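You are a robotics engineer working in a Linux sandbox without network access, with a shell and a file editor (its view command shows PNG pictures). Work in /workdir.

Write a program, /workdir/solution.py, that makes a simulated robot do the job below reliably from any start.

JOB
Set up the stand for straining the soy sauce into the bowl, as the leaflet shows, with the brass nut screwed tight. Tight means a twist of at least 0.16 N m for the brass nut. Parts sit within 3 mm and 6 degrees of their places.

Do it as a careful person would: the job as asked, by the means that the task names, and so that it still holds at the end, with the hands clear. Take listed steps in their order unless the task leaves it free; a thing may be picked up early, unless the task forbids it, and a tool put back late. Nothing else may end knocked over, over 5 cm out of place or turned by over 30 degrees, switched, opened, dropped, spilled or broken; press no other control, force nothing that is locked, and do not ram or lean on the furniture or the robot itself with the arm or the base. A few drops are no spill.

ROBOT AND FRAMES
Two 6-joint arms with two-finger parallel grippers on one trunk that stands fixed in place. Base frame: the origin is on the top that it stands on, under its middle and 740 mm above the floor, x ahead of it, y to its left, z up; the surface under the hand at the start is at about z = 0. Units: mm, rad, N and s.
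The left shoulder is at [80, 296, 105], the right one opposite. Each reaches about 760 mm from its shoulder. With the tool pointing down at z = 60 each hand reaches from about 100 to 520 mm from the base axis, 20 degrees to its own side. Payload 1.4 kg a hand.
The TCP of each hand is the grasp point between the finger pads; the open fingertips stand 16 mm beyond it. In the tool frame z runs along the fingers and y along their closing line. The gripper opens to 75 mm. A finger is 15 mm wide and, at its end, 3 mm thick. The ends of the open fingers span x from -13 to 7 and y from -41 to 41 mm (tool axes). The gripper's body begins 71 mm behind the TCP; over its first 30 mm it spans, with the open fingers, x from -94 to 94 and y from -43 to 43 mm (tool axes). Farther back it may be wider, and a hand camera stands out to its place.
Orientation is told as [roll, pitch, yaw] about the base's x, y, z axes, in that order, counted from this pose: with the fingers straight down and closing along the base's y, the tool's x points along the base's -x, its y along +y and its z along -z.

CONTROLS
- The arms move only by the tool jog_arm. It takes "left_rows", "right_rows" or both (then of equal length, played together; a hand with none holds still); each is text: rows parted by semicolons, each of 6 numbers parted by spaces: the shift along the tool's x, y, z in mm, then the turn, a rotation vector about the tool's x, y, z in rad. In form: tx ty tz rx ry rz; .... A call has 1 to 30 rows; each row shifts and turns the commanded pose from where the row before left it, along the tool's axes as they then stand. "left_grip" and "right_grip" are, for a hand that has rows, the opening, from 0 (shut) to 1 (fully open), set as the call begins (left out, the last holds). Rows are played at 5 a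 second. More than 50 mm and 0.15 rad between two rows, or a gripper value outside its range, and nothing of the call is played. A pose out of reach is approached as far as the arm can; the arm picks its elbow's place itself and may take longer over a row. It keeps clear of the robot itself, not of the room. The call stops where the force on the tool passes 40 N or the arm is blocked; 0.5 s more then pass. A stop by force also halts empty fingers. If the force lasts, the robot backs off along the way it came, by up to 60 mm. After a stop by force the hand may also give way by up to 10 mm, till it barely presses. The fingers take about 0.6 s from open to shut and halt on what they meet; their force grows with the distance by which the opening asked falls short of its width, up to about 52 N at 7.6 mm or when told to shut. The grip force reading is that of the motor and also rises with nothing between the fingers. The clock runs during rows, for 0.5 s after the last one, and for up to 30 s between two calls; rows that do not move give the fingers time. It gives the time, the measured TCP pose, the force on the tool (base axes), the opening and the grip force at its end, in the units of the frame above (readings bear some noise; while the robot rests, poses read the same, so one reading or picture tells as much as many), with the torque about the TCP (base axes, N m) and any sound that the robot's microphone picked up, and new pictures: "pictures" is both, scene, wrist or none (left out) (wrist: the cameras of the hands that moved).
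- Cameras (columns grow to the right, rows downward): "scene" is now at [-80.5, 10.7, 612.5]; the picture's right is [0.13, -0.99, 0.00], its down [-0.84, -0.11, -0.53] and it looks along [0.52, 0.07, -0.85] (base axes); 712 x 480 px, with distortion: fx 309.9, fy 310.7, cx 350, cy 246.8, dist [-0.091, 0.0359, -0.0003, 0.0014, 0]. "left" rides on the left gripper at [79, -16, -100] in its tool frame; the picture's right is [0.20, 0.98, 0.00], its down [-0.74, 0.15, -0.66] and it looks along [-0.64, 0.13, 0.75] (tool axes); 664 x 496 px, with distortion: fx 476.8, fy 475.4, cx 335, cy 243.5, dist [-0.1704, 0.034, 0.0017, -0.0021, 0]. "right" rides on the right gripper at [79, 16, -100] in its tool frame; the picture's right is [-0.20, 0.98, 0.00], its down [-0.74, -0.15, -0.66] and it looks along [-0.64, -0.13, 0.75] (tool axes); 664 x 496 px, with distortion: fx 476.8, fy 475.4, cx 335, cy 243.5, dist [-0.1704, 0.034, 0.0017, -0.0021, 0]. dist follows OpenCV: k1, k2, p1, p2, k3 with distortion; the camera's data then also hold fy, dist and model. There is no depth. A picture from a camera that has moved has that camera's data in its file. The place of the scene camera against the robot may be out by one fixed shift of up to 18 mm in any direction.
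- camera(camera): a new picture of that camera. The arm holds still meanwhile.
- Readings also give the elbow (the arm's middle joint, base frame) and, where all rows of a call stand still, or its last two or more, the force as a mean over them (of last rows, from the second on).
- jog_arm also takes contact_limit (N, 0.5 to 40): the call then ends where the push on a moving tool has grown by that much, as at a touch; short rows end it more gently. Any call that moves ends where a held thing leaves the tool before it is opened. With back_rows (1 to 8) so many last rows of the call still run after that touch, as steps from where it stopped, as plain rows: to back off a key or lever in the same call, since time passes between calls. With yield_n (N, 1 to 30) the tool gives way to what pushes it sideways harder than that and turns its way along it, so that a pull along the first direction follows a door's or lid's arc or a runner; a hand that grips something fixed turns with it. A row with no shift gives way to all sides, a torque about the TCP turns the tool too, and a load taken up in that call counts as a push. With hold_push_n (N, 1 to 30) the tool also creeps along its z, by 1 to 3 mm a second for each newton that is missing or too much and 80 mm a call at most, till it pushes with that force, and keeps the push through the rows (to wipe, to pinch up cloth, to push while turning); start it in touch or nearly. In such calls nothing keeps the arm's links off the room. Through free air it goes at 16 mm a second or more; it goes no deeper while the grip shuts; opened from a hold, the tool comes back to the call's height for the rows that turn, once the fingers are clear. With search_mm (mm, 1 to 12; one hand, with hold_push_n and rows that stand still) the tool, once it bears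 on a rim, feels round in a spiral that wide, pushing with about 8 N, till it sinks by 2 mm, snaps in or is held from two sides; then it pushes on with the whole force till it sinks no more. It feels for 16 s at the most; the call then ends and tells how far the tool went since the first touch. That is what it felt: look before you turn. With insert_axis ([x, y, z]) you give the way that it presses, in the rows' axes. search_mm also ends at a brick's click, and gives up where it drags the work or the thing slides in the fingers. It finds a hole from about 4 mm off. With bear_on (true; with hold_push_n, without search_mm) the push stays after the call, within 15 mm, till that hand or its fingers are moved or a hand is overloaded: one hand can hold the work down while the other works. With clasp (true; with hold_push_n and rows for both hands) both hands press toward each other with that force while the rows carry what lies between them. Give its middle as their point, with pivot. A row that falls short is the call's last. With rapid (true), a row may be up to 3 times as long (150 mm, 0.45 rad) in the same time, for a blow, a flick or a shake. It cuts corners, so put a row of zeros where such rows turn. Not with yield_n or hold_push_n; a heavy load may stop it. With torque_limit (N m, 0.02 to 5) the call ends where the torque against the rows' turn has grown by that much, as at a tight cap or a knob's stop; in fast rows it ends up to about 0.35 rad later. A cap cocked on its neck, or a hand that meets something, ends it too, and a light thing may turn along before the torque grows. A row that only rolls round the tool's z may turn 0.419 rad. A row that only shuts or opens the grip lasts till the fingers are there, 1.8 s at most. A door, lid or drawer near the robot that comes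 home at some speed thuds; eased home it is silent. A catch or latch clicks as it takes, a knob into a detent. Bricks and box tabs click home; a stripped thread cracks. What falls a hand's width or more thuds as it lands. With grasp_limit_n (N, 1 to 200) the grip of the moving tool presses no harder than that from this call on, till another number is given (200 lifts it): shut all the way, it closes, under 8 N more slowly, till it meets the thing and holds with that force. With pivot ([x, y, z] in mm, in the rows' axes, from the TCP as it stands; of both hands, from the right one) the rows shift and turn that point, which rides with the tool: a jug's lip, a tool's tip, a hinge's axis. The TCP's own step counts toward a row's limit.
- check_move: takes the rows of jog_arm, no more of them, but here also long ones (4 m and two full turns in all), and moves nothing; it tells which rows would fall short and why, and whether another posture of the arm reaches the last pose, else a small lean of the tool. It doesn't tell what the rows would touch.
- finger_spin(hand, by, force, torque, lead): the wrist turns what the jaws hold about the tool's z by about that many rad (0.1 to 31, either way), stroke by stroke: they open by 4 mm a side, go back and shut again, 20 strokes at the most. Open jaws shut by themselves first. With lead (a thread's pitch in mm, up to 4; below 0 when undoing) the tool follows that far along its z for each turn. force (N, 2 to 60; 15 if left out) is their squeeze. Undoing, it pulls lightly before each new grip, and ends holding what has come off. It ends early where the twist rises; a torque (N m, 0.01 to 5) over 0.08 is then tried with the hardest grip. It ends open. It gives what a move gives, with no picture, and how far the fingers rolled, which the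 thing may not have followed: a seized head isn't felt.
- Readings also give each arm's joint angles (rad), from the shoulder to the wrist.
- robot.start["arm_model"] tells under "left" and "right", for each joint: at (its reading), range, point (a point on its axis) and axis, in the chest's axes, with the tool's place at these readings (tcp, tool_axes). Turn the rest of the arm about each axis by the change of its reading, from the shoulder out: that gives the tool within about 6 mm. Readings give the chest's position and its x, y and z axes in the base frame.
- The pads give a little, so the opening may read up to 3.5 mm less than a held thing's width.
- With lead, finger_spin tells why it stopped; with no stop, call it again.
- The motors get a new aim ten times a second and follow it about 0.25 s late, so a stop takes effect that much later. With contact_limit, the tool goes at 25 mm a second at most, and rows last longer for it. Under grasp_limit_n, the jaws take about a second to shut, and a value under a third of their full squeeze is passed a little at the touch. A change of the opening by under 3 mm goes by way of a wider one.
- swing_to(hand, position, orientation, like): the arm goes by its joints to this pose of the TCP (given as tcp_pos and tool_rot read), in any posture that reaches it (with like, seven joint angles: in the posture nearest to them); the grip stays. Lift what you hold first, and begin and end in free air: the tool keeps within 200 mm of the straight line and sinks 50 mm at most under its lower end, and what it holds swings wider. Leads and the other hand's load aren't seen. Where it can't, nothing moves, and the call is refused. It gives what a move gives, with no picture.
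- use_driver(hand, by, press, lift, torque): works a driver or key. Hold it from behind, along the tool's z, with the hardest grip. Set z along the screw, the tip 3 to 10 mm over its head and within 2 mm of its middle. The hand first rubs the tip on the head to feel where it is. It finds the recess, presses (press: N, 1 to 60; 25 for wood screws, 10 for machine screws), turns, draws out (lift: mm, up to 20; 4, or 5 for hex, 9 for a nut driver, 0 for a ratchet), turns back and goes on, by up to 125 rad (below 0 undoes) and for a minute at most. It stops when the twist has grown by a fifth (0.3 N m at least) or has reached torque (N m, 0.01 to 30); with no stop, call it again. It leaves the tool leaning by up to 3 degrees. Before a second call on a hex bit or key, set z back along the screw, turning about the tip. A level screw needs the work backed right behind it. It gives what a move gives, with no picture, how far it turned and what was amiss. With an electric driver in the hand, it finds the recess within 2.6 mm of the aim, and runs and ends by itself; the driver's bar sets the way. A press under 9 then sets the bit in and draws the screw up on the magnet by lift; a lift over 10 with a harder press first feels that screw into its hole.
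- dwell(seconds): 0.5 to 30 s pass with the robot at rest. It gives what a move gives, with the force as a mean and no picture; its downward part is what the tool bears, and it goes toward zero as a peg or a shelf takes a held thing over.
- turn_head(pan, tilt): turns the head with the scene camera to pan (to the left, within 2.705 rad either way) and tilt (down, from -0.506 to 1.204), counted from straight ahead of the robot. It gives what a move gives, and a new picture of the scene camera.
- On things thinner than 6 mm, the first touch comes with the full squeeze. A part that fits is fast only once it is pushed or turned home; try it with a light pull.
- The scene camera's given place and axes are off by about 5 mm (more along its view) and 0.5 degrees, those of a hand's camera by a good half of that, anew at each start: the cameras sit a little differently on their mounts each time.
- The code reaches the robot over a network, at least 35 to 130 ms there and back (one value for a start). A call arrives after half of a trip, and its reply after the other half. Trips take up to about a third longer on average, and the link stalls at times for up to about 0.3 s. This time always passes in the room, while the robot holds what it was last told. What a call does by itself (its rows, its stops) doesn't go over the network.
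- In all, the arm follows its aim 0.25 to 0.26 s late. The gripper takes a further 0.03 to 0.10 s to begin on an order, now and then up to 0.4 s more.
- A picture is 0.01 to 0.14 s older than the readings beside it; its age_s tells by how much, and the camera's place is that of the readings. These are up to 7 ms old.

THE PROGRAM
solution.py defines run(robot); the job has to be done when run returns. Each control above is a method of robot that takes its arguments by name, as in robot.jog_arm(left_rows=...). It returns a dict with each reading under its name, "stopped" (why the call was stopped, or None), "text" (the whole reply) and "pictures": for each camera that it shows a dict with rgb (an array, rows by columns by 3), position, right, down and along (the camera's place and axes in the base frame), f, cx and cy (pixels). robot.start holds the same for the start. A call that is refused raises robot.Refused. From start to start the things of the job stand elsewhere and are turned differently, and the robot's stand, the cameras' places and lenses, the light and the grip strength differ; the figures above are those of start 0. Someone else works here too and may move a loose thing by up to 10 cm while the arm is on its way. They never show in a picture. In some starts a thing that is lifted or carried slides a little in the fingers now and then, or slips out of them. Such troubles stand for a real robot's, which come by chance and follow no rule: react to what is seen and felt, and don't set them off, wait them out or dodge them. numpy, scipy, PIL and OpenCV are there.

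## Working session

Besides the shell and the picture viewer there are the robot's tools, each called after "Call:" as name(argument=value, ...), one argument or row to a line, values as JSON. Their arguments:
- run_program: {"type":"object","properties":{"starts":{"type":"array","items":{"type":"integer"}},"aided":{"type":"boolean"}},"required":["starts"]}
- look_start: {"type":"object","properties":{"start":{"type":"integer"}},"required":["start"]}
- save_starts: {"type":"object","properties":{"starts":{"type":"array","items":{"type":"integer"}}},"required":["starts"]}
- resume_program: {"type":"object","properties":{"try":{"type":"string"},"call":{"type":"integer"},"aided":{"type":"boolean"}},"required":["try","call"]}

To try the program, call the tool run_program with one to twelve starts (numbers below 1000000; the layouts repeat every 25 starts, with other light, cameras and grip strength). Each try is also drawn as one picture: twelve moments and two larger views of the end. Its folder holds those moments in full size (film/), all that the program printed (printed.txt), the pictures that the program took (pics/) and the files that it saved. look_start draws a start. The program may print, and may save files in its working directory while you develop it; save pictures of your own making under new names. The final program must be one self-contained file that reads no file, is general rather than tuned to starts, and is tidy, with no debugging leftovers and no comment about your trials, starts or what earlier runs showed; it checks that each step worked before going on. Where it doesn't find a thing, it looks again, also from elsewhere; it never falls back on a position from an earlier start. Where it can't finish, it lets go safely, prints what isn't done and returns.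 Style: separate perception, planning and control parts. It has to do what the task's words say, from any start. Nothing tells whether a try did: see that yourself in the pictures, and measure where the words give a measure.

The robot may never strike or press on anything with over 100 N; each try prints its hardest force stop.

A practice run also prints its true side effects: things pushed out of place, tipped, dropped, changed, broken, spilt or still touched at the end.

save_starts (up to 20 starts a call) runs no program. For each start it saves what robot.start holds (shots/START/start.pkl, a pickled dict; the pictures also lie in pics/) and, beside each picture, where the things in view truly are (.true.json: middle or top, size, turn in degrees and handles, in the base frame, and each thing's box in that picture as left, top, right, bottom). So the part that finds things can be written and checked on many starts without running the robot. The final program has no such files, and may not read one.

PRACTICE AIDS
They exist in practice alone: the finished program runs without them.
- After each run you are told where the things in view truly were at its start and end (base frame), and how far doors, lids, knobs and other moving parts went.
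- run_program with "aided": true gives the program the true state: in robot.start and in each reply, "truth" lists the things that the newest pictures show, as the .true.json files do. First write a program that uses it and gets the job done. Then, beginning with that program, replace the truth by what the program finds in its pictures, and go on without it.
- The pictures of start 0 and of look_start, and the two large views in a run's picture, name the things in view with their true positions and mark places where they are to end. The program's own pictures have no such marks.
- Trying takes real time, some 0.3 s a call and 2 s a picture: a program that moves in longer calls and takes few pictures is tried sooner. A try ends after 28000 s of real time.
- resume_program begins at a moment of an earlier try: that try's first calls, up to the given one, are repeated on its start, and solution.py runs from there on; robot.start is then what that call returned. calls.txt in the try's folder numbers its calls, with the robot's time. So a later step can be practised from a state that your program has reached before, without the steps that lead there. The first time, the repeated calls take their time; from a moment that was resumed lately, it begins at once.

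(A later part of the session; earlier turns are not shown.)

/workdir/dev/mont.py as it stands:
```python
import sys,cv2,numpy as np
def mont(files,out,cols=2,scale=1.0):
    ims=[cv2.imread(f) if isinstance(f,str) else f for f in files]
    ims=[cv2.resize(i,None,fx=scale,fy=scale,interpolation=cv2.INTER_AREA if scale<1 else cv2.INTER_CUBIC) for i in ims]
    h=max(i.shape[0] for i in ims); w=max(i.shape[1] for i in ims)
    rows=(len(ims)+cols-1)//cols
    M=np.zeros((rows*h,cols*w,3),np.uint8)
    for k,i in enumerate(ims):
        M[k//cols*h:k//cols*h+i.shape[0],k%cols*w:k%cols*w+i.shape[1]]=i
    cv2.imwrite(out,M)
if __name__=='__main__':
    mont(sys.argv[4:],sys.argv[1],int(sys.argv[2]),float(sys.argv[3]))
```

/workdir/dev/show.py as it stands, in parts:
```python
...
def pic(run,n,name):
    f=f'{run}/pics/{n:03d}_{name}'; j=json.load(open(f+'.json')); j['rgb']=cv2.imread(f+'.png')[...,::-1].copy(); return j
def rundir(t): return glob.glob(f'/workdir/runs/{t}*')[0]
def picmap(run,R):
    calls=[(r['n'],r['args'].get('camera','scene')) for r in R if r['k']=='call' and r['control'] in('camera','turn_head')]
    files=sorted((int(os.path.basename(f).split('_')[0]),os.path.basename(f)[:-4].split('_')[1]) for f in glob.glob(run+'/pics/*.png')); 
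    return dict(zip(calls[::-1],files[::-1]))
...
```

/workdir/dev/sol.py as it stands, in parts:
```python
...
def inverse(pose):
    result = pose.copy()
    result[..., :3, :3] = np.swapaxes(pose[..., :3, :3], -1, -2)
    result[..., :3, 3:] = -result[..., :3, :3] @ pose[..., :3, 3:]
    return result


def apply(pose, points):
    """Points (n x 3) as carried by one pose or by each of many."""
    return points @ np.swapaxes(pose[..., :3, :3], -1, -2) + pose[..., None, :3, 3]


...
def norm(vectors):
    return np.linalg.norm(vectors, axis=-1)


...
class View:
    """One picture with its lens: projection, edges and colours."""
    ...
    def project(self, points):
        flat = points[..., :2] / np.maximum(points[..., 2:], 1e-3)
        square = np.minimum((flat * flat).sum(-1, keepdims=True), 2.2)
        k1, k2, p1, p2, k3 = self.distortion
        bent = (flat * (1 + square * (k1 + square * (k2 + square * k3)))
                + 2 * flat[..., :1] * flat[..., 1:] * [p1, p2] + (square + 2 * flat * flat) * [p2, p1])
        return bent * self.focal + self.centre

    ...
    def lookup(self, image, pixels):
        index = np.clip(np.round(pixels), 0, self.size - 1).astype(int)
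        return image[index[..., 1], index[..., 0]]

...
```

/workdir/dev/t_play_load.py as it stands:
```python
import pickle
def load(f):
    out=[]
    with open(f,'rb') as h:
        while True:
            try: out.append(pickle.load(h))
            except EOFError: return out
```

View /workdir/view/m1.png

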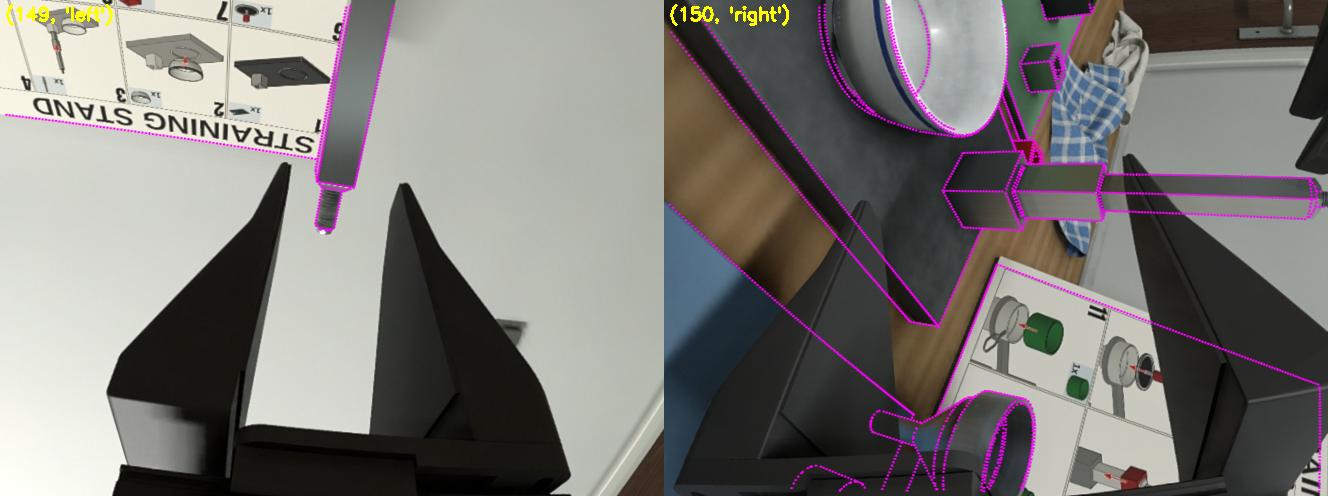

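```bash
cd /workdir; sed -n '/===== post/,$p' runs/016_start2/log.txt | cut -c1-230 | grep -v "^  File\|^    " | sed -n '28,200p' | grep -v "trim 0"
```

```text
[102 191s] glide left [-0.2 -0.5 -3.8] err [ 0.8 -0.   1.4 -1.4 -3.4  6. ] F [3.2, -4.1, 1.9] 13.7
[104 193s] trim 2 err [-0.7  0.3 -0.2] [ 4.9  4.7 -3.3] bias [-0.1 -1.8 -3.2 -4.5  0.5  0.1] f [1.13, 0.86, 1.04, 0.9, 1.4, 1.05]
[105 193s]   reg (105, 'left') [ 0. -0. -0. -0. -0. -0.] 0.5s post:0.92  held [-1.   0.   0.3  1.4 30.2 -2.2]
[106 193s]   reg (106, 'right') [-0.   0.1  0.1  0.  -0.2 -0.3] 0.3s base:0.77 green b:0.68 post:0.92 bowl:0.63 gauze d:0.75 funnel:0.65  held [-0.6  0.1  0.6  1.9  1.7  1.3]
[106 193s] hold post tcp [ -4.5  -0.5 169.6] z [0.95, 0.01, -0.31] | off [-0.  -0.1 42.8] [ 4.  -2.5] yaw -6
[107 196s] glide left [ -0.7   0.6 -11.8] err [ 1.3  1.8  4.3  0.1 -8.5 10.1] F [3.8, -2.8, 1.8] 13.7
[109 202s] WIGGLE 2.5 [ -3.4  -2.5  -8.2  10.9  30.8 -23.4]
[110 202s]   reg (110, 'left') [-0.  0. -0.  0.  0.  0.] 0.5s post:0.89  held [ -0.2  -0.    0.3  -2.  -17.2  -2.7]
[111 202s]   reg (111, 'right') [ 0.1 -0.   0.  -0.4  0.2 -0.2] 0.3s base:0.77 green b:0.70 post:0.88 bowl:0.67 gauze d:0.79 funnel:0.58  held [  0.8  -0.1  -0.1  -2.2 -40.9  -0. ]
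[111 202s] hold post tcp [ -4.2  -0.4 170.3] z [0.94, 0.01, -0.35] | off [ 0.8  0.8 26.1] [-20.6  -9.3] yaw -12
[112 205s] glide left [  2.7   0.7 -26.9] err [  3.1   1.8   7.4  -7.  -20.    9. ] F [0.1, 0.4, 2.0] 13.9
[114 211s] WIGGLE 2.5 [-1.4 -0.9 -2.7  7.  21.3 -7.5]
[116 217s] WIGGLE 4.5 [ 0.2  0.4 -3.  -1.5 -1.8  1.5]
[117 217s]   reg (117, 'left') [-0. -0. -0. -0.  0.  0.] 0.5s post:0.90  held [-0.8  0.1  0.1  7.8 30.6 -0.8]
[118 217s]   reg (118, 'right') [ 0.2  0.3  0.  -0.9  0.2  0.4] 0.4s base:0.79 green b:0.69 post:0.89 bowl:0.65 gauze d:0.81 funnel:0.62  held [-0.1  0.1  0.   9.1  7.7  2. ]
[118 217s] hold post tcp [ -4.2  -0.5 170.2] z [0.94, 0.02, -0.34] | off [0.6 0.8 0.1] [5.1 5.2] yaw -7
[120 220s] opening left 32.0 -> 31.7 0.0
[121 222s] glide left [-47.   -0.4  17.1] err [ 0.2  1.8  0.3 -4.5 -1.6  0.7] F [3.8, -3.0, 1.5] 31.7
[122 222s]   reg (122, 'left') [-0.  -0.  -0.1  0.1 -0.1 -0.2] 0.5s post:0.83 
[123 222s]   reg (123, 'right') [ 0.  -0.   0.   0.1  0.  -0. ] 0.3s base:0.80 green b:0.70 post:0.76 bowl:0.64 gauze d:0.82 funnel:0.64 
[123 222s] seat post [ 1.1  1.5 -0.2 -9.4 12.9 34.9]
[123 222s] CHECKPOINT post 123
[123 222s] ===== lower arm
[124 228s] travel right 2 [0.0, -0.6, 1.45, 0.7, 0.0, 0.0] short [  4.3   3.8  -4.6   2.5 -17.4  -2.9]
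[125 229s] opening left 44.0 -> 43.7 0.1
[126 232s] travel left 3 [0.47, -0.17, 2.36, 0.21, -0.24, 0.22] short [  9.6   8.1   5.5  -2.  -12.5   7.8]
[127 232s]   reg (127, 'left') [-0.6 -0.  -0.9 -0.4  0.7  1. ] 0.6s green b:0.87 lower a:0.85 upper a:0.84 
[128 235s] glide left [ 20.4   5.3 -25.4] err [-0.3  0.4 -3.1 -6.4  7.7 -0.5] F [-4.7, -0.2, -0.4] 43.7
[129 235s]   reg (129, 'left') [-0.3 -0.1 -1.  -0.   0.7  1.7] 0.6s green b:0.83 lower a:0.79 
[130 237s] glide left [ 16.    2.5 -10.4] err [ 0.7 -0.7 -0.8 -5.3  6.3 -0.3] F [-5.0, -0.6, 0.0] 43.7
[131 237s]   reg (131, 'left') [0.1 0.1 0.1 0.4 0.8 1.4] 0.6s green b:0.90 lower a:0.89 
[132 239s] opening left 0.0 -> 25.8 24.2
[133 241s] glide left [ 0.  0. 30.] err [ 0.9  0.3 -2.4 -4.   6.3  1.8] F [-1.2, 0.2, -4.2] 25.8
[134 241s]   reg (134, 'left') [-0.  -0.  -0.   0.2  0.1 -0.1] 0.6s green b:0.97 lower a:0.91  held [ 1.7  0.1 -0.2  3.1  6.9 -1.7]
[134 241s] hold lower arm tcp [-2.4 -0.1 36.9] z [0.74, 0.0, -0.67] | off [ -6.6 374.1 -68. ] [ 3.6 -3.7] yaw 121
[135 248s] travel left 3 [-0.67, 0.34, 0.95, 1.22, 0.5, -0.53] short [-2.9  5.2 -1.7  1.8  5.7 -4.5]
[136 248s]   reg (136, 'left') [ 0. -0. -0. -0.  0.  0.] 0.6s lower a:0.91  held [-0.2  0.   0.3  1.2  0.3  0.3]
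[136 248s] hold lower arm tcp [-2.8 -0.1 36.9] z [0.74, 0.0, -0.67] | off [  0.5   0.8 139.6] [-1.5  5.2] yaw -5
[137 249s] opening right 75.0 -> 75.1 0.0
[138 254s] travel right 2 [0.65, -0.19, 2.47, -0.69, 0.33, -1.84] short [-2.3 -9.4  5.7 -0.7 13.  -2.8]
[139 254s]   reg (139, 'right') [0.5 0.5 0.6 2.6 0.2 1. ] 0.7s base:0.88 green b:0.91 post:0.78 lower a:0.97  held [-0.1  0.   0.1  1.7 -0.5  0.4]
[140 256s] glide left [ 0.3 -1.7 -8.5] err [  1.5  -2.   -2.9   4.2   3.7 -10.7] F [5.7, -3.7, 5.0] 25.8
[141 258s] trim 1 err [-0.3  0.1 -0.3] [-2.8 -5.  -4. ] bias [ 1.7  3.  -4.7  5.   2.4 -3. ] f [1.25, 0.78, 0.82, 0.91, 1.48, 1.01]
[142 258s]   reg (142, 'left') [ 0. -0. -0. -0.  0.  0.] 0.7s lower a:0.89  held [-0.1  0.   0.2 -0.6  0.4 -0.5]
[143 258s]   reg (143, 'right') [0.8 0.1 0.3 0.3 1.7 1.7] 0.2s base:0.84 green b:0.93 post:0.77 lower a:0.70  held [ 0.1  0.  -0.1  0.4  0.9 -1. ]
[143 258s] hold lower arm tcp [-2.5 -0.2 36.9] z [0.74, 0.0, -0.67] | off [ -0.8   0.1 132. ] [-3.8  3.7] yaw 2
[144 260s] glide left [ 1.  -0.2 -4. ] err [ 1.5  0.4  1.8 -5.1 -3.8  2.3] F [4.1, -6.2, 4.6] 25.8
[148 264s] trim 4 err [0.  0.1 2.7] [-8.6  0.4  6.8] bias [ 0.2  1.7 -0.4  7.1  2.1 -1.1] f [1.21, 0.81, 0.86, 0.96, 1.44, 0.99]
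[149 264s]   reg (149, 'left') [ 0. -0. -0. -0. -0. -0.] 0.7s lower a:0.90  held [-0.2 -0.   0.3 -2.8  0.   0.8]
[150 264s]   reg (150, 'right') [ 0.2  0.2 -0.1  0.1  0.   0.2] 0.3s base:0.88 green b:0.93 post:0.80 lower a:0.70  held [-0.2  0.   0.3 -2.5  0.   0.3]
[150 264s] hold lower arm tcp [-2.9 -0.2 36.9] z [0.74, 0.0, -0.67] | off [  0.4   0.6 130.7] [0.9 8. ] yaw 11
[154 269s] trim 4 err [-1.   0.6 -1.4] [-5.   8.8 -4.1] bias [ 0.2  1.2 -6.7  8.5  1.4 -0.4] f [1.21, 0.82, 0.81, 0.93, 1.46, 1.0]
[155 271s] glide left [  0.7  -0.9 -10.1] err [ 2.2 -0.3  1.4 -1.1 -3.5  1.8] F [5.6, -3.2, 4.2] 25.8
[156 271s]   reg (156, 'left') [ 0.  0.  0.  0. -0. -0.] 0.6s lower a:0.89  held [ 0.  -0.  -0.   0.2 -0.   0.4]
[157 271s]   reg (157, 'right') [ 0.1 -0.1 -0.1  0.5 -0.3 -0.2] 0.2s base:0.85 green b:0.88 post:0.71 lower a:0.77  held [ 0.1  0.1 -0.1  4.8 -2.2 -1.9]
[157 271s] hold lower arm tcp [-2.7 -0.2 36.9] z [0.74, 0.01, -0.67] | off [  1.5  -0.3 117.4] [-6.7  7.7] yaw 1
[158 274s] glide left [ -1.3  -0.2 -40.4] err [ 1.6  0.4  1.  -1.6 -3.7  3.5] F [4.4, -3.5, 3.6] 25.8
[159 274s]   reg (159, 'left') [-0.4 -0.3 -0.   0.  -0.1 -0.1] 0.5s lower a:0.86  held [-0.  -0.   0.1 -3.5  5.7 -0.2]
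[160 274s]   reg (160, 'right') [ 0.   0.2  0.1  0.1 -0.4  0.2] 0.2s base:0.87 green b:0.91 post:0.62 lower a:0.81  held [ 0.1 -0.2 -0.3 -7.2  2.8  3.9]
[160 274s] hold lower arm tcp [-2.4 -0.  36.8] z [0.74, -0.0, -0.67] | off [ 0.8 -0.3 77.9] [-1.8 -8.9] yaw 6
[161 277s] glide left [ -0.8   0.3 -40. ] err [ 0.3 -0.2  0.8  7.6 -1.6 -1.5] F [4.2, -4.8, 2.2] 25.8
[162 277s]   reg (162, 'left') [-0.3 -0.4  0.3  0.6 -0.3 -3.5] 0.5s post:0.87 lower a:0.85  held [-0.1  0.1  0.   3.6 -0.1 -2.8]
[163 277s]   reg (163, 'right') [ 0.1 -0.  -0.1  0.2 -0.4 -0.2] 0.3s base:0.86 green b:0.84 post:0.66 lower a:0.81  held [ 0.2 -0.  -0.5  1.3  2.4 -1.1]
[163 277s] hold lower arm tcp [-1.9 -0.  36.7] z [0.75, 0.0, -0.67] | off [-0.1 -0.1 38.5] [1.8 1.8] yaw -2
[164 280s] glide left [ -0.   -0.1 -39.5] err [ 0.7  0.3  3.6 12.1 -5.2 -3.5] F [0.1, 0.3, 2.6] 25.8
[166 287s] WIGGLE 2.5 [ 0.3  1.  -2.7 -6.4  9.6  0.3]
[167 287s]   reg (167, 'left') [-1.2 -0.7 -0.5 -0.3 -0.  -0.8] 0.6s post:0.94 lower a:0.88 funnel:0.47  held [-0.4  0.1  0.5 -0.7  9.4 -1.6]
[168 287s]   reg (168, 'right') [ 0.1  0.   0.   0.3 -0.5 -0.3] 0.2s base:0.80 green b:0.94 lower a:0.90  held [-0.2  0.1  0.  -1.4 12.8 -1.9]
[168 287s] hold lower arm tcp [-2.  -0.1 36.6] z [0.75, -0.0, -0.66] | off [-0.3  0.2  0.1] [18.2 -4.9] yaw 3
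[170 290s] opening left 44.0 -> 43.6 0.2
[171 291s] glide left [-37.    0.3  33.6] err [ 0.   2.  -0.7 -2.  -3.3 -1.9] F [-0.1, 1.4, -4.1] 43.6
[172 291s]   reg (172, 'left') [-0.6 -0.3  0.   0.3 -0.6  2.5] 0.6s post:0.69 lower a:0.83 
[173 291s]   reg (173, 'right') [ 0.2 -0.3 -0.1  0.4 -0.3  0.8] 0.2s base:0.91 green b:0.95 post:0.69 lower a:0.90 
[173 291s] seat lower arm [-0.7  0.2 -0.1  2.1 -3.8 19.2]
[173 291s] CHECKPOINT lower 173
[173 291s] ===== funnel
[174 297s] travel left 3 [0.0, -0.6, 1.45, 0.7, 0.0, 0.0] short [-17.    0.6   0.2   6.7  -2.7  24.6]
[175 298s] opening right 75.0 -> 75.1 0.0
[176 302s] travel right 3 [0.5, -0.14, 2.44, -0.35, 0.14, -0.06] short [-9.7  1.4 -0.   0.6  3.3  4.7]
[177 302s]   reg (177, 'right') [ 0.5  0.3 -0.5  1.9  1.1  2.5] 0.5s base:0.77 post:0.90 lower a:0.84 funnel:0.80 
[178 305s] glide right [ 23.3  15.  -12.9] err [ 0.3 -3.3 -0.5  3.9  1.9 -6.7] F [-4.8, -3.7, -0.5] 75.1
[179 306s] trim 1 err [0.5 0.4 1.8] [13.5 -5.9  6.8] bias [-1.6 -0.8 -0.7  2.2  4.6 -2.4] f [0.96, 0.98, 0.94, 0.82, 1.24, 1.02]
[180 306s]   reg (180, 'right') [-0.9  0.   0.1  3.  -0.9  0.8] 0.5s base:0.76 post:0.88 lower a:0.75 funnel:0.77 
[181 308s] glide right [13.  11.6 -9.7] err [ 0.7 -1.1 -0.6  4.   1.3 -1.8] F [-4.2, -3.7, -0.8] 75.1
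[185 312s] trim 4 err [ 0.2 -1.1 -1.6] [-8.5  5.9 -5.8] bias [ 0.4 -1.4 -1.2 -1.1  3.1 -3.6] f [1.0, 0.97, 0.95, 0.83, 1.25, 1.02]
[186 312s]   reg (186, 'right') [-0.3  0.2 -0.4  2.4  0.7  0.8] 0.6s base:0.77 post:0.74 funnel:0.85 
[187 314s] trim 1 err [0.5 0.6 0.4] [-5.1 -2.5  5.3] bias [ 0.4 -1.4 -1.2  0.5  2.3 -3.6] f [1.0, 0.97, 0.95, 0.82, 1.23, 1.02]
[188 315s] opening right 0.0 -> 56.6 24.3
[189 318s] STOPPED stopped in row 5 (right hand): the held thing left the tool; the commanded pose is now the measured one
[190 318s] SETBACK the right arm was stopped: stopped in row 5 (right hand): the held thing left the tool; the commanded pose is now the measured one
[190 318s] Traceback (most recent call last):
<run_path>.Setback: the right arm was stopped: stopped in row 5 (right hand): the held thing left the tool; the commanded pose is now the measured one
```

```bash
cd /workdir; sed -n '/===== bowl/,$p' runs/016_start8/log.txt | cut -c1-230 | grep -v "^  File\|^    "; grep -n "note\|SETBACK" runs/016_start6/log.txt | cut -c1-200; cd dev; python3 show.py 016_start8 53 56
```

```text
[44 109s] ===== bowl
[45 116s] travel left 2 [0.0, -0.6, 1.45, 0.7, 0.0, 0.0] short [-25.6   2.    3.4  -0.8  20.2   3.4]
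[46 117s] opening right 22.0 -> 21.4 0.0
[48 125s] travel right 2 [-0.56, -0.06, 2.09, 0.51, -0.15, 0.51] short [ -1.3   1.4  -2.9   5.8 -10.2   1.6]
[49 125s]   reg (49, 'right') [-0.2 -0.2 -0.8 -0.7 -0.7 -0.1] 0.9s blue bo:0.97 leaflet:0.92 bowl:0.60 basket:0.78 
[50 127s] glide right [  9.  -14.4 -24.8] err [-0.2 -0.1 -0.5 -0.1 -1.2  0.4] F [-1.0, 0.8, 2.1] 21.4
[50 127s] trim 0 err [-0.2 -0.1 -0.5] [-0.1 -1.2  0.4] bias [-0.4  0.  -7.3  8.5 -0.7  3.5] f [0.83, 1.03, 0.92, 0.99, 1.34, 1.08]
[51 127s]   reg (51, 'right') [-0.1  0.2  0.4  2.2 -0.6 -1.4] 1.0s blue bo:1.00 leaflet:0.98 bowl:0.53 basket:0.83 
[52 130s] glide right [  7.2  -7.2 -16.2] err [ 0.6 -0.3 -0.   1.2  1.5  0.7] F [0.9, 0.5, 3.6] 21.4
[52 130s] trim 0 err [ 0.6 -0.3 -0. ] [1.2 1.5 0.7] bias [-0.4 -1.2 -5.6  7.6 -0.8  3.6] f [0.83, 1.02, 0.94, 1.0, 1.34, 1.07]
[53 130s]   reg (53, 'right') [ 0.1  0.1  0.3  0.6 -0.1  0.4] 0.7s blue bo:1.00 bowl:0.53 
[53 130s] trim 0 err [ 0.9 -0.6 -0.1] [1.8 1.4 2.9] bias [-0.4 -1.2 -5.6  7.6 -0.8  3.6] f [0.83, 1.02, 0.94, 1.0, 1.34, 1.07]
[54 132s] opening right 0.0 -> 4.5 29.1
[55 134s] glide right [ 0.  0. 30.] err [ 0.2 -1.4  1.   0.9 -6.9  0.1] F [-0.1, 0.8, -4.0] 4.3
[56 134s]   reg (56, 'right') [ 0.2 -0.  -0.   0.   0.9 -0.8] 1.0s blue bo:0.95 bowl:0.44  held [ 0. -0.  0.  0. -0. -0.]
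[56 134s] SETBACK it has moved too far in the fingers
[56 134s] Traceback (most recent call last):
<run_path>.Setback: it has moved too far in the fingers

13:[15 20s] note base 1.39 [ 369.6 -129.5   -0.1] tilt 0.00
14:[15 20s] note green board 1.12 [374.  121.6  -0. ] tilt 0.00
15:[15 20s] note blue board 1.27 [ 372.9 -380.5    0. ] tilt 0.00
16:[15 20s] note leaflet 1.19 [ 647.  -321.9   -4.5] tilt 0.00
17:[15 20s] note tub 0.92 [ 456.9 -638.9   -0. ] tilt 0.00
21:[15 20s] note post 1.00 [458.7  36.5  93. ] tilt 0.00
22:[15 20s] note bowl 1.27 [ 428.1 -434.7   25.1] tilt 0.04
23:[15 20s] note spacer 1.13 [328.6  15.7  17.7] tilt 0.02
24:[15 20s] note gauze disc 1.29 [ 333.1 -332.7   14.7] tilt 0.01
25:[15 20s] note nut 1.16 [486.7 306.1  10.6] tilt 0.04
26:[15 20s] note basket 1.30 [ 325.4 -411.2   20.2] tilt 0.11
27:[15 20s] note lower arm 1.34 [332.5 242.1  13.3] tilt 0.04
28:[15 20s] note upper arm 1.19 [224.8  67.1  16.8] tilt 0.07
29:[15 20s] note cup 1.06 [ 158.9 -454.6   25.5] tilt 0.01
30:[15 20s] note funnel 0.85 [ 159.5 -262.5   48.5] tilt 0.19
43:[27 64s] note cup 0.69 [ 129.1 -503.4   25.3] tilt 0.07
47:[29 72s] note bowl 1.19 [ 426.4 -436.9   24.8] tilt 0.02
49:[29 72s] note basket 0.90 [ 322.7 -410.9   24.8] tilt 0.01
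53:[31 77s] note gauze disc 1.28 [ 333.  -332.7   15.4] tilt 0.01
59:[35 87s] note spacer 1.27 [327.1  12.5  15.5] tilt 0.00
63:[37 90s] note post 0.79 [456.5  36.4  92.2] tilt 0.05
67:[39 94s] note upper arm 1.01 [222.3  64.6  19.2] tilt 0.08
71:[41 99s] note lower arm 1.13 [324.3 236.7  21.3] tilt 0.01
75:[43 103s] note nut 1.34 [489.  304.2   5.6] tilt 0.04
81:[50 134s] note cup 1.02 [ 176.  -272.    21.6] tilt 0.05
84:[52 142s] note cup 0.94 [ 170.6 -276.    24.9] tilt 0.05
88:[54 149s] note cup 0.95 [ 174.2 -271.8   24.4] tilt 0.04
90:[54 149s] note funnel 0.70 [ 493.6 -391.8   60.1] tilt 0.12
93:[58 170s] note funnel 0.67 [ 572.2 -437.7   26. ] tilt 1.17
96:[60 182s] note funnel 0.71 [ 585.4 -423.3   28.8] tilt 1.15
251:[186 364s] note nut 1.29 [491.1 304.4   5.7] tilt 0.04
253:[186 364s] SETBACK no way was found to hold it
```

View /workdir/view/m1.png

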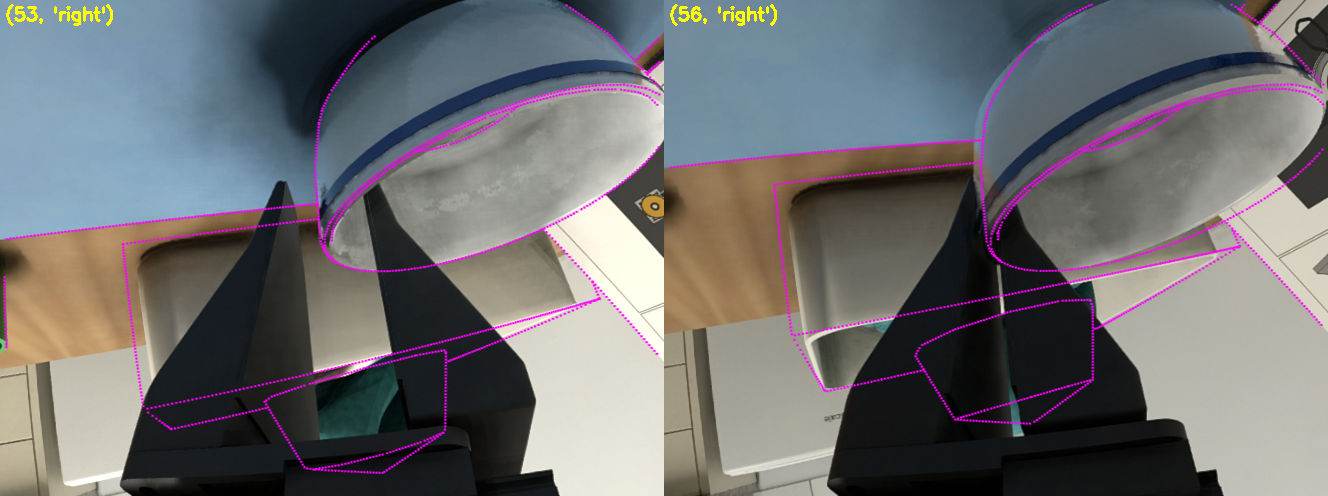

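```bash
cd /workdir/dev; python3 show.py 016_start2 177 180 186 173; ls ../runs/016_start2/film | head -20; tail -8 ../runs/016_start2/calls.txt | cut -c1-400
```

```text
00_0s.png
01_17s.png
02_34s.png
03_57s.png
04_77s.png
05_101s.png
06_133s.png
07_161s.png
08_190s.png
09_229s.png
10_268s.png
11_318s.png
183 309.8 s jog_arm
184 310.8 s jog_arm
185 311.8 s jog_arm
186 311.9 s camera
187 313.6 s jog_arm
188 315.2 s jog_arm
189 317.5 s jog_arm
190 318.3 s swing_to
```

View /workdir/view/m1.png

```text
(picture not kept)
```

```bash
cd /workdir/dev; cat calls.py | head -30; python3 - <<'E'
from t_play_load import load
R=load('/workdir/runs/016_start2/rec.pkl')
for r in R:
    if r['k']=='call' and r['n']>=187:
        print(r['n'],r['control'],r['args']); print(r['rep']['text'][:1200]); print()
E
grep -E "FAIL|NOWIT|layout" /tmp/plan.txt | cut -c1-100
```

```text
from show import *
run=rundir(sys.argv[1]); R=[r for r in load(run+'/rec.pkl') if r['k']=='call']; side=sys.argv[2]; a,b=int(sys.argv[3]),int(sys.argv[4])
np.set_printoptions(precision=1,linewidth=200,formatter={'float':lambda x:f'{x:6.1f}'}); q0=None
for r in R:
    if a<=r['n']<=b and r['control']!='camera':
        q=read_joints(r['rep'],side); q0=q if q0 is None else q0
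        print(r['n'],'cmd',(r['cmd'][side]-q0)*1e3,'read',(q-q0)*1e3,'lag',(q-r['cmd'][side])*1e3,r['rep'][side+'_force'])
print(weight_torques(q0))
187 jog_arm {'right_rows': '-1.28031 5.03882 0.18075 -0.03051 -0.00594 -0.00043;0.00000 0.00000 0.00000 0.00000 0.00000 0.00000'}
t: 313.6
left_tcp_pos: [315.5, 303.8, 495.4]
left_tool_rot: [-2.588, -1.527, 2.608]
left_force: [1.0, -0.8, -1.5]
left_moment: [-0.02, 0.11, 0.01]
left_gripper_width: 43.6
left_gripper_force: 0.0
left_joint angles: [-0.014, -0.6, 0.0, 1.443, 0.691, 1.576, 0.023]
left_elbow: [-67.0, 298.3, 324.7]
right_tcp_pos: [446.8, -53.2, 101.5]
right_tool_rot: [-0.037, -1.202, 0.691]
right_force: [-3.4, -2.9, 0.2]
right_moment: [-0.04, 0.13, -0.07]
right_gripper_width: 75.1
right_gripper_force: 0.1
right_joint angles: [0.534, 0.079, 0.0, 2.316, -0.454, 1.461, -0.056]
right_elbow: [92.4, -279.8, 368.2]
right joints allow a turn about the tool's z of: [2.094, -1.92]
chest position: [0.0, -0.2, 105.0]
chest axes: [[1.0, 0.0, 0.0], [0.0, 1.0, 0.0], [0.0, 0.0, 1.0]]
head pan, tilt: [0.599, 1.0]

188 jog_arm {'right_rows': '0.00000 0.00000 0.00000 0.00000 0.00000 0.00000', 'right_grip': 0.0, 'grasp_limit_n': 28.0}
t: 315.2
left_tcp_pos: [315.4, 303.8, 495.6]
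left_tool_rot: [-2.595, -1.527, 2.614]
left_force: [0.0, -0.2, -1.4]
left_mean force: [0.18, -0.48, -1.71]
left_moment: [-0.02, 0.1, -0.01]
left_gripper_width: 43.6
left_gripper_force: 0.1
left_joint angles: [-0.014, -0.6, 0.0, 1.443, 0.691, 1.576, 0.023]
left_elbow: [-67.0, 298.3, 324.7]
right_tcp_pos: [447.3, -52.5, 102.6]
right_tool_rot: [-0.037, -1.208, 0.693]
right_force: [-4.1, -2.4, 0.7]
right_mean force: [-3.55, -2.71, 0.29]
right_moment: [-0.04, 0.02, -0.08]
right_gripper_width: 56.6
right_gripper_force: 24.3
right_joint angles: [0.534, 0.079, 0.0, 2.316, -0.459, 1.459, -0.056]
right_elbow: [92.4, -279.8, 368.2]
right joints allow a turn about the tool's z of: [2.094, -1.92]
chest position: [0.0, -0.2, 105.0]
chest axes: [[1.0, 0.0, 0.0], [0.0, 1.0, 0.0], [0.0, 0.0, 1.0]]
head pan, tilt: [0.599, 1.0]

189 jog_arm {'right_rows': '-22.35896 0.68213 -9.05624 -0.00354 -0.02525 -0.01131;-7.16362 -0.26244 -2.71436 0.00002 -0.00014 -0.00005;-7.15163 -0.26111 -2.71818 0.00002 -0.00012 -0.00005;-7.13944 -0.25983 -2.72143 0.00002 -0.00011 -0.00005;-0.00000 -0.00000 0.00000 0.00000 0.00000 0.00000'}
t: 317.5
left_tcp_pos: [315.4, 303.6, 495.7]
left_tool_rot: [-2.592, -1.527, 2.609]
left_force: [0.1, -0.1, 0.1]
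left_moment: [-0.04, 0.03, 0.01]
left_gripper_width: 43.6
left_gripper_force: 0.2
left_joint angles: [-0.014, -0.6, 0.0, 1.443, 0.691, 1.576, 0.023]
left_elbow: [-67.0, 298.3, 324.7]
right_tcp_pos: [449.8, -50.8, 139.1]
right_tool_rot: [-0.042, -1.227, 0.702]
right_force: [-1.0, -1.2, -0.1]
right_moment: [0.04, -0.02, -0.01]
right_gripper_width: 23.5
right_gripper_force: 0.1
right_joint angles: [0.532, 0.014, 0.0, 2.236, -0.332, 1.452, -0.058]
right_elbow: [80.7, -286.5, 369.0]
right joints allow a turn about the tool's z of: [2.094, -1.92]
chest position: [0.0, -0.2, 105.0]
chest axes: [[1.0, 0.0, 0.0], [0.0, 1.0, 0.0], [0.0, 0.0, 1.0]]
head pan, tilt: [0.599, 1.0]
stopped in row 5 (right hand): the held thing left the tool; the commanded pose is now the measured one

190 swing_to {'hand': 'right', 'position': [452.0749236890168, -48.89591062771535, 147.90496048730935], 'orientation': [-0.06468680165786278, -1.2521268283085314, 0.7281590937803742], 'like': [0.532, 0.014, 0.0, 2.236, -0.332, 1.452, -0.058]}
t: 318.3
left_tcp_pos: [315.5, 303.5, 495.6]
left_tool_rot: [-2.587, -1.527, 2.604]
left_force: [-0.8, -0.8, 0.1]
left_moment: [0.0, -0.02, -0.01]
left_gripper_width: 43.6
left_gripper_force: 0.0
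left_joint angles: [-0.014, -0.6, 0.0, 1.443, 0.691, 1.576, 0.023]
left_elbow: [-67.0, 298.3, 324.7]
right_tcp_pos: [450.1, -51.0, 139.3]
right_tool_rot: [-0.044, -1.227, 0.703]
right_force: [0.1, 0.5, -0.8]
right_moment: [0.01, 0.09, -0.08]
right_gripper_width: 5.8
right_gripper_force: 0.1
right_joint angles: [0.531, 0.014, 0.0, 2.234, -0.332, 1.452, -0.058]
right_elbow: [80.7, -286.5, 369.0]
chest position: [0.0, -0.2, 105.0]
chest axes: [[1.0, 0.0, 0.0], [0.0, 1.0, 0.0], [0.0, 0.0, 1.0]]
head pan, tilt: [0.599, 1.0]

== layout 2 [360.  70.]
== layout 3 [345. -32.]
== layout 4 [360. -30.]
== layout 5 [360. 270.]
  lower arm  2.1s [5, 14]  FAIL no way was found to hold it
== layout 6 [ 360. -130.]
== layout 7 [360.  70.]
== layout 8 [ 360. -180.]
== layout 9 [360. -30.]
== layout 10 [328.  -6.]
== layout 11 [ 360. -180.]
== layout 12 [360. -30.]
== layout 13 [352. -19.]
== layout 14 [ 360. -230.]
  lower arm  2.1s [25, 5]  FAIL no way was found to hold it
== layout 15 [360. 270.]
== layout 16 [310.  20.]
== layout 18 [360. -30.]
== layout 19 [ 360. -230.]
== layout 20 [360.  70.]
== layout 21 [ 310. -180.]
== layout 22 [360.  70.]
== layout 23 [360. -30.]
== layout 24 [355. -29.]
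```

View /workdir/runs/016_start2/film.png

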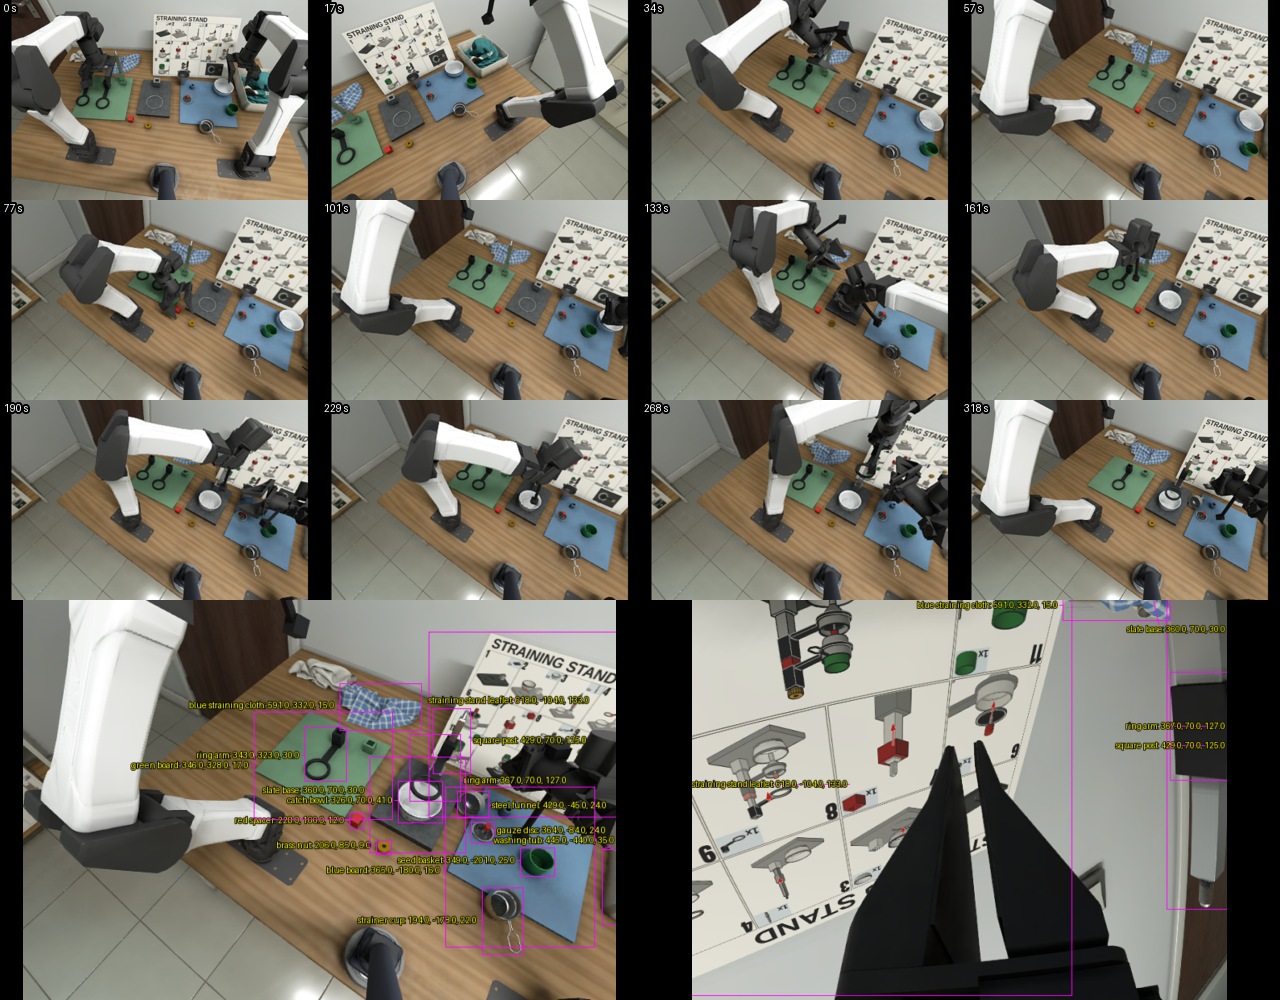

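```bash
cd /workdir/dev; cat tru.py | head -60; cat > t_bowl.py <<'E'
from show import *
for rn,ns in (('016_start8',(49,51,53)),('016_start0',(93,)),('016_start2',None),('016_start6',None)):
    run=rundir(rn); R=load(run+'/rec.pkl'); M=picmap(run,R)
    regs=[r for r in R if r['k']=='reg' and r['verdict'].get('bowl',0)>.55 and r['pic'][1]!='scene']
    regs=sorted(regs,key=lambda r:norm((r['cam']-dict(r['bodies'])['bowl'])[:3,3]))[:3]
    for r in regs:
        v=View(pic(run,*M[r['pic']])); P=inverse(r['cam'])@dict(r['bodies'])['bowl']; eye=inverse(P)[:3,3]; a0=np.arctan2(eye[1],eye[0])
        zs=np.arange(24,42,.5); rs=np.interp(zs,(22.4,40.6),(45.2,48.2)); an=a0+np.linspace(-.7,.7,15)
        pts=np.stack([rs[:,None]*np.cos(an),rs[:,None]*np.sin(an),zs[:,None]+0*an],-1)
        c=v.lookup(v.rgb,v.project(apply(P,pts.reshape(-1,3)))).reshape(len(zs),-1,3)[...,0]
        print(rn,r['pic'],eye.round(),' '.join(f'{int(x):3d}' for x in np.median(c,1)))
print(' '*40,zs)
E
OMP_NUM_THREADS=1 python3 t_bowl.py; python3 -c "
import json
for t in json.load(open('/workdir/shots/0/pics/000_scene.true.json')) if 1 else []: print(t)
" 2>&1 | cut -c1-260 | head -30
```

```text
from sol import *
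import pickle,glob,json,time
from mont import mont
np.set_printoptions(precision=2,suppress=True,linewidth=170)
KN={'catch bowl':BOWL,'square post':POST,'ring arm':RING_ARM,'steel funnel':FUNNEL,'gauze disc':DISC,'red spacer':SPACER,'strainer cup':CUP,'seed basket':BASKET,'brass nut':NUT,'blue board':BLUE_BOARD,'green board':GREEN_BOARD,'slate base':BASE,'washing tub':TUB,'straining stand leaflet':LEAFLET}
def survey_log(s): return pickle.load(open(glob.glob(f'/workdir/runs/01[12]_start{s}/log.pkl')[0],'rb'))
def truth(L):
    out={}
    for e in L:
        for t in e['rep'].get('truth',[]):
            if t['name'] in KN: out[(t['name'],round(t['centre'][0]/30) if t['name']=='ring arm' else 0,round(t['centre'][1]/30) if t['name']=='ring arm' else 0)]=t
    return list(out.values())
def tpose(t):
    k=KN[t['name']]; yaw=np.radians(t['yaw']+(0 if k in(CUP,TUB) else 90))
    return shift(*t['centre'])@turn(Z,yaw)@shift(*-(k.solid.middle if k not in (TUB,LEAFLET) else np.array([0,0,t['centre'][2]])))
STARTS=[s for s in range(25) if s!=17]
def overlay(view,cam,items,scale=1,col=(255,0,255),im=None):
    if im is None: im=cv2.resize(view.rgb[...,::-1],None,fx=scale,fy=scale,interpolation=cv2.INTER_CUBIC)
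    C=inverse(cam)
    for i,(s,M) in enumerate(items):
        P=s.outline(C@M,3/view.focal[0]/scale**.5)[0]; Xc=apply(C@M,P); Xc=Xc[view.shows(Xc)]
        for s2,M2 in items: Xc=Xc[~s2.hides(C@M2,Xc)]
        for u in (view.project(Xc)+.5)*scale-.5: cv2.circle(im,(int(u[0]*16),int(u[1]*16)),9,col,-1,cv2.LINE_AA,4)
    return im
016_start8 (49, 'right') [-109.  108.  125.]  82  83  83  83  85  84  85  86  86  87  88  87  87  88  88  88  88  90  90  90  90  87  62  28  26  26  26  26  26  62  82  86  89  92  95 103
016_start8 (29, 'right') [-161.   83.  206.]  68  70  71  72  74  74  75  75  76  77  77  78  78  78  78  80  80  80  80  81  81  82  77  75  54  38  25  22  22  24  30  43  67  76  77  80
016_start8 (40, 'left') [-328.  606.  169.] 102 105 105 105 108 109 109 110 110 112 112 112 112 113 113 114 114 114 117 117 117 113 102  89  73  42  41  46  52  88 103 111 122 126 169 172
016_start0 (68, 'left') [-22. 125.  92.]  88  87  90  90  89  91  91  92  93  94  94  95  95  95  95  96  98  98  98  97  97  96  96  96  83  36  29  35  30  33  34  68  97 107 113 111
016_start0 (71, 'left') [-20. 126.  93.] 102 100 100 102 105 106 105 108 109 108 108 111 111 111 113 111 112 111 112 114 114 112 111 110 103  43  36  36  38  37  41  77 111 122 130 132
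016_start0 (59, 'left') [-22. 126.  93.]  94  95  96  97  97  97  98  98 100 100 100 101 102 101 102 103 106 106 107 106 106 107 106 105  77  35  36  35  38  35  41  76  99 108 113 111
016_start2 (49, 'right') [-138.   -1.   76.] 123 123 124 123 124 125 125 125 124 126 126 126 126 127 126 127 127 127 128 125 126 120  96  90  29  25  23  25  25  27  82 111 121 128 128 128
016_start2 (46, 'right') [-138.   -4.   76.]  90  92  93  93  95  96  95  95  97  97  98  98  98 101 103 104 103 100 102 101 101 102  92  76  42  22  22  22  21  23  47  91 102 111 113 112
016_start2 (67, 'right') [-135.    5.   81.]  88  87  89  89  89  89  90  90  92  93  94  95  95  94  95  96  96  96  96  95  72  31  33  32  31  32  32  75  90  99 102 105 108 122 157 159
016_start6 (90, 'right') [-140.   35.   76.] 101 102 103 104 104 105 107 106 108 108 109 111 111 111 111 111 114 113 115 115 116 114 111  97  55  27  26  26  26  27  65 100 109 119 123 124
016_start6 (78, 'right') [-140.   38.   76.] 107 107 108 110 109 110 112 113 112 113 115 115 117 117 117 117 118 117 117 116 116 115 106  92  44  28  27  26  27  30  65 102 110 123 123 122
016_start6 (87, 'right') [-140.   38.   76.]  96  97  97  98 100 101 102 102 102 102 103 104 104 105 106 107 108 108 109 108 107 106 103  90  51  23  24  23  23  26  50  96 105 115 117 115
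                                         [24.  24.5 25.  25.5 26.  26.5 27.  27.5 28.  28.5 29.  29.5 30.  30.5 31.  31.5 32.  32.5 33.  33.5 34.  34.5 35.  35.5 36.  36.5 37.  37.5 38.  38.5 39.  39.5 40.
 40.5 41.  41.5]
time_s
things
```

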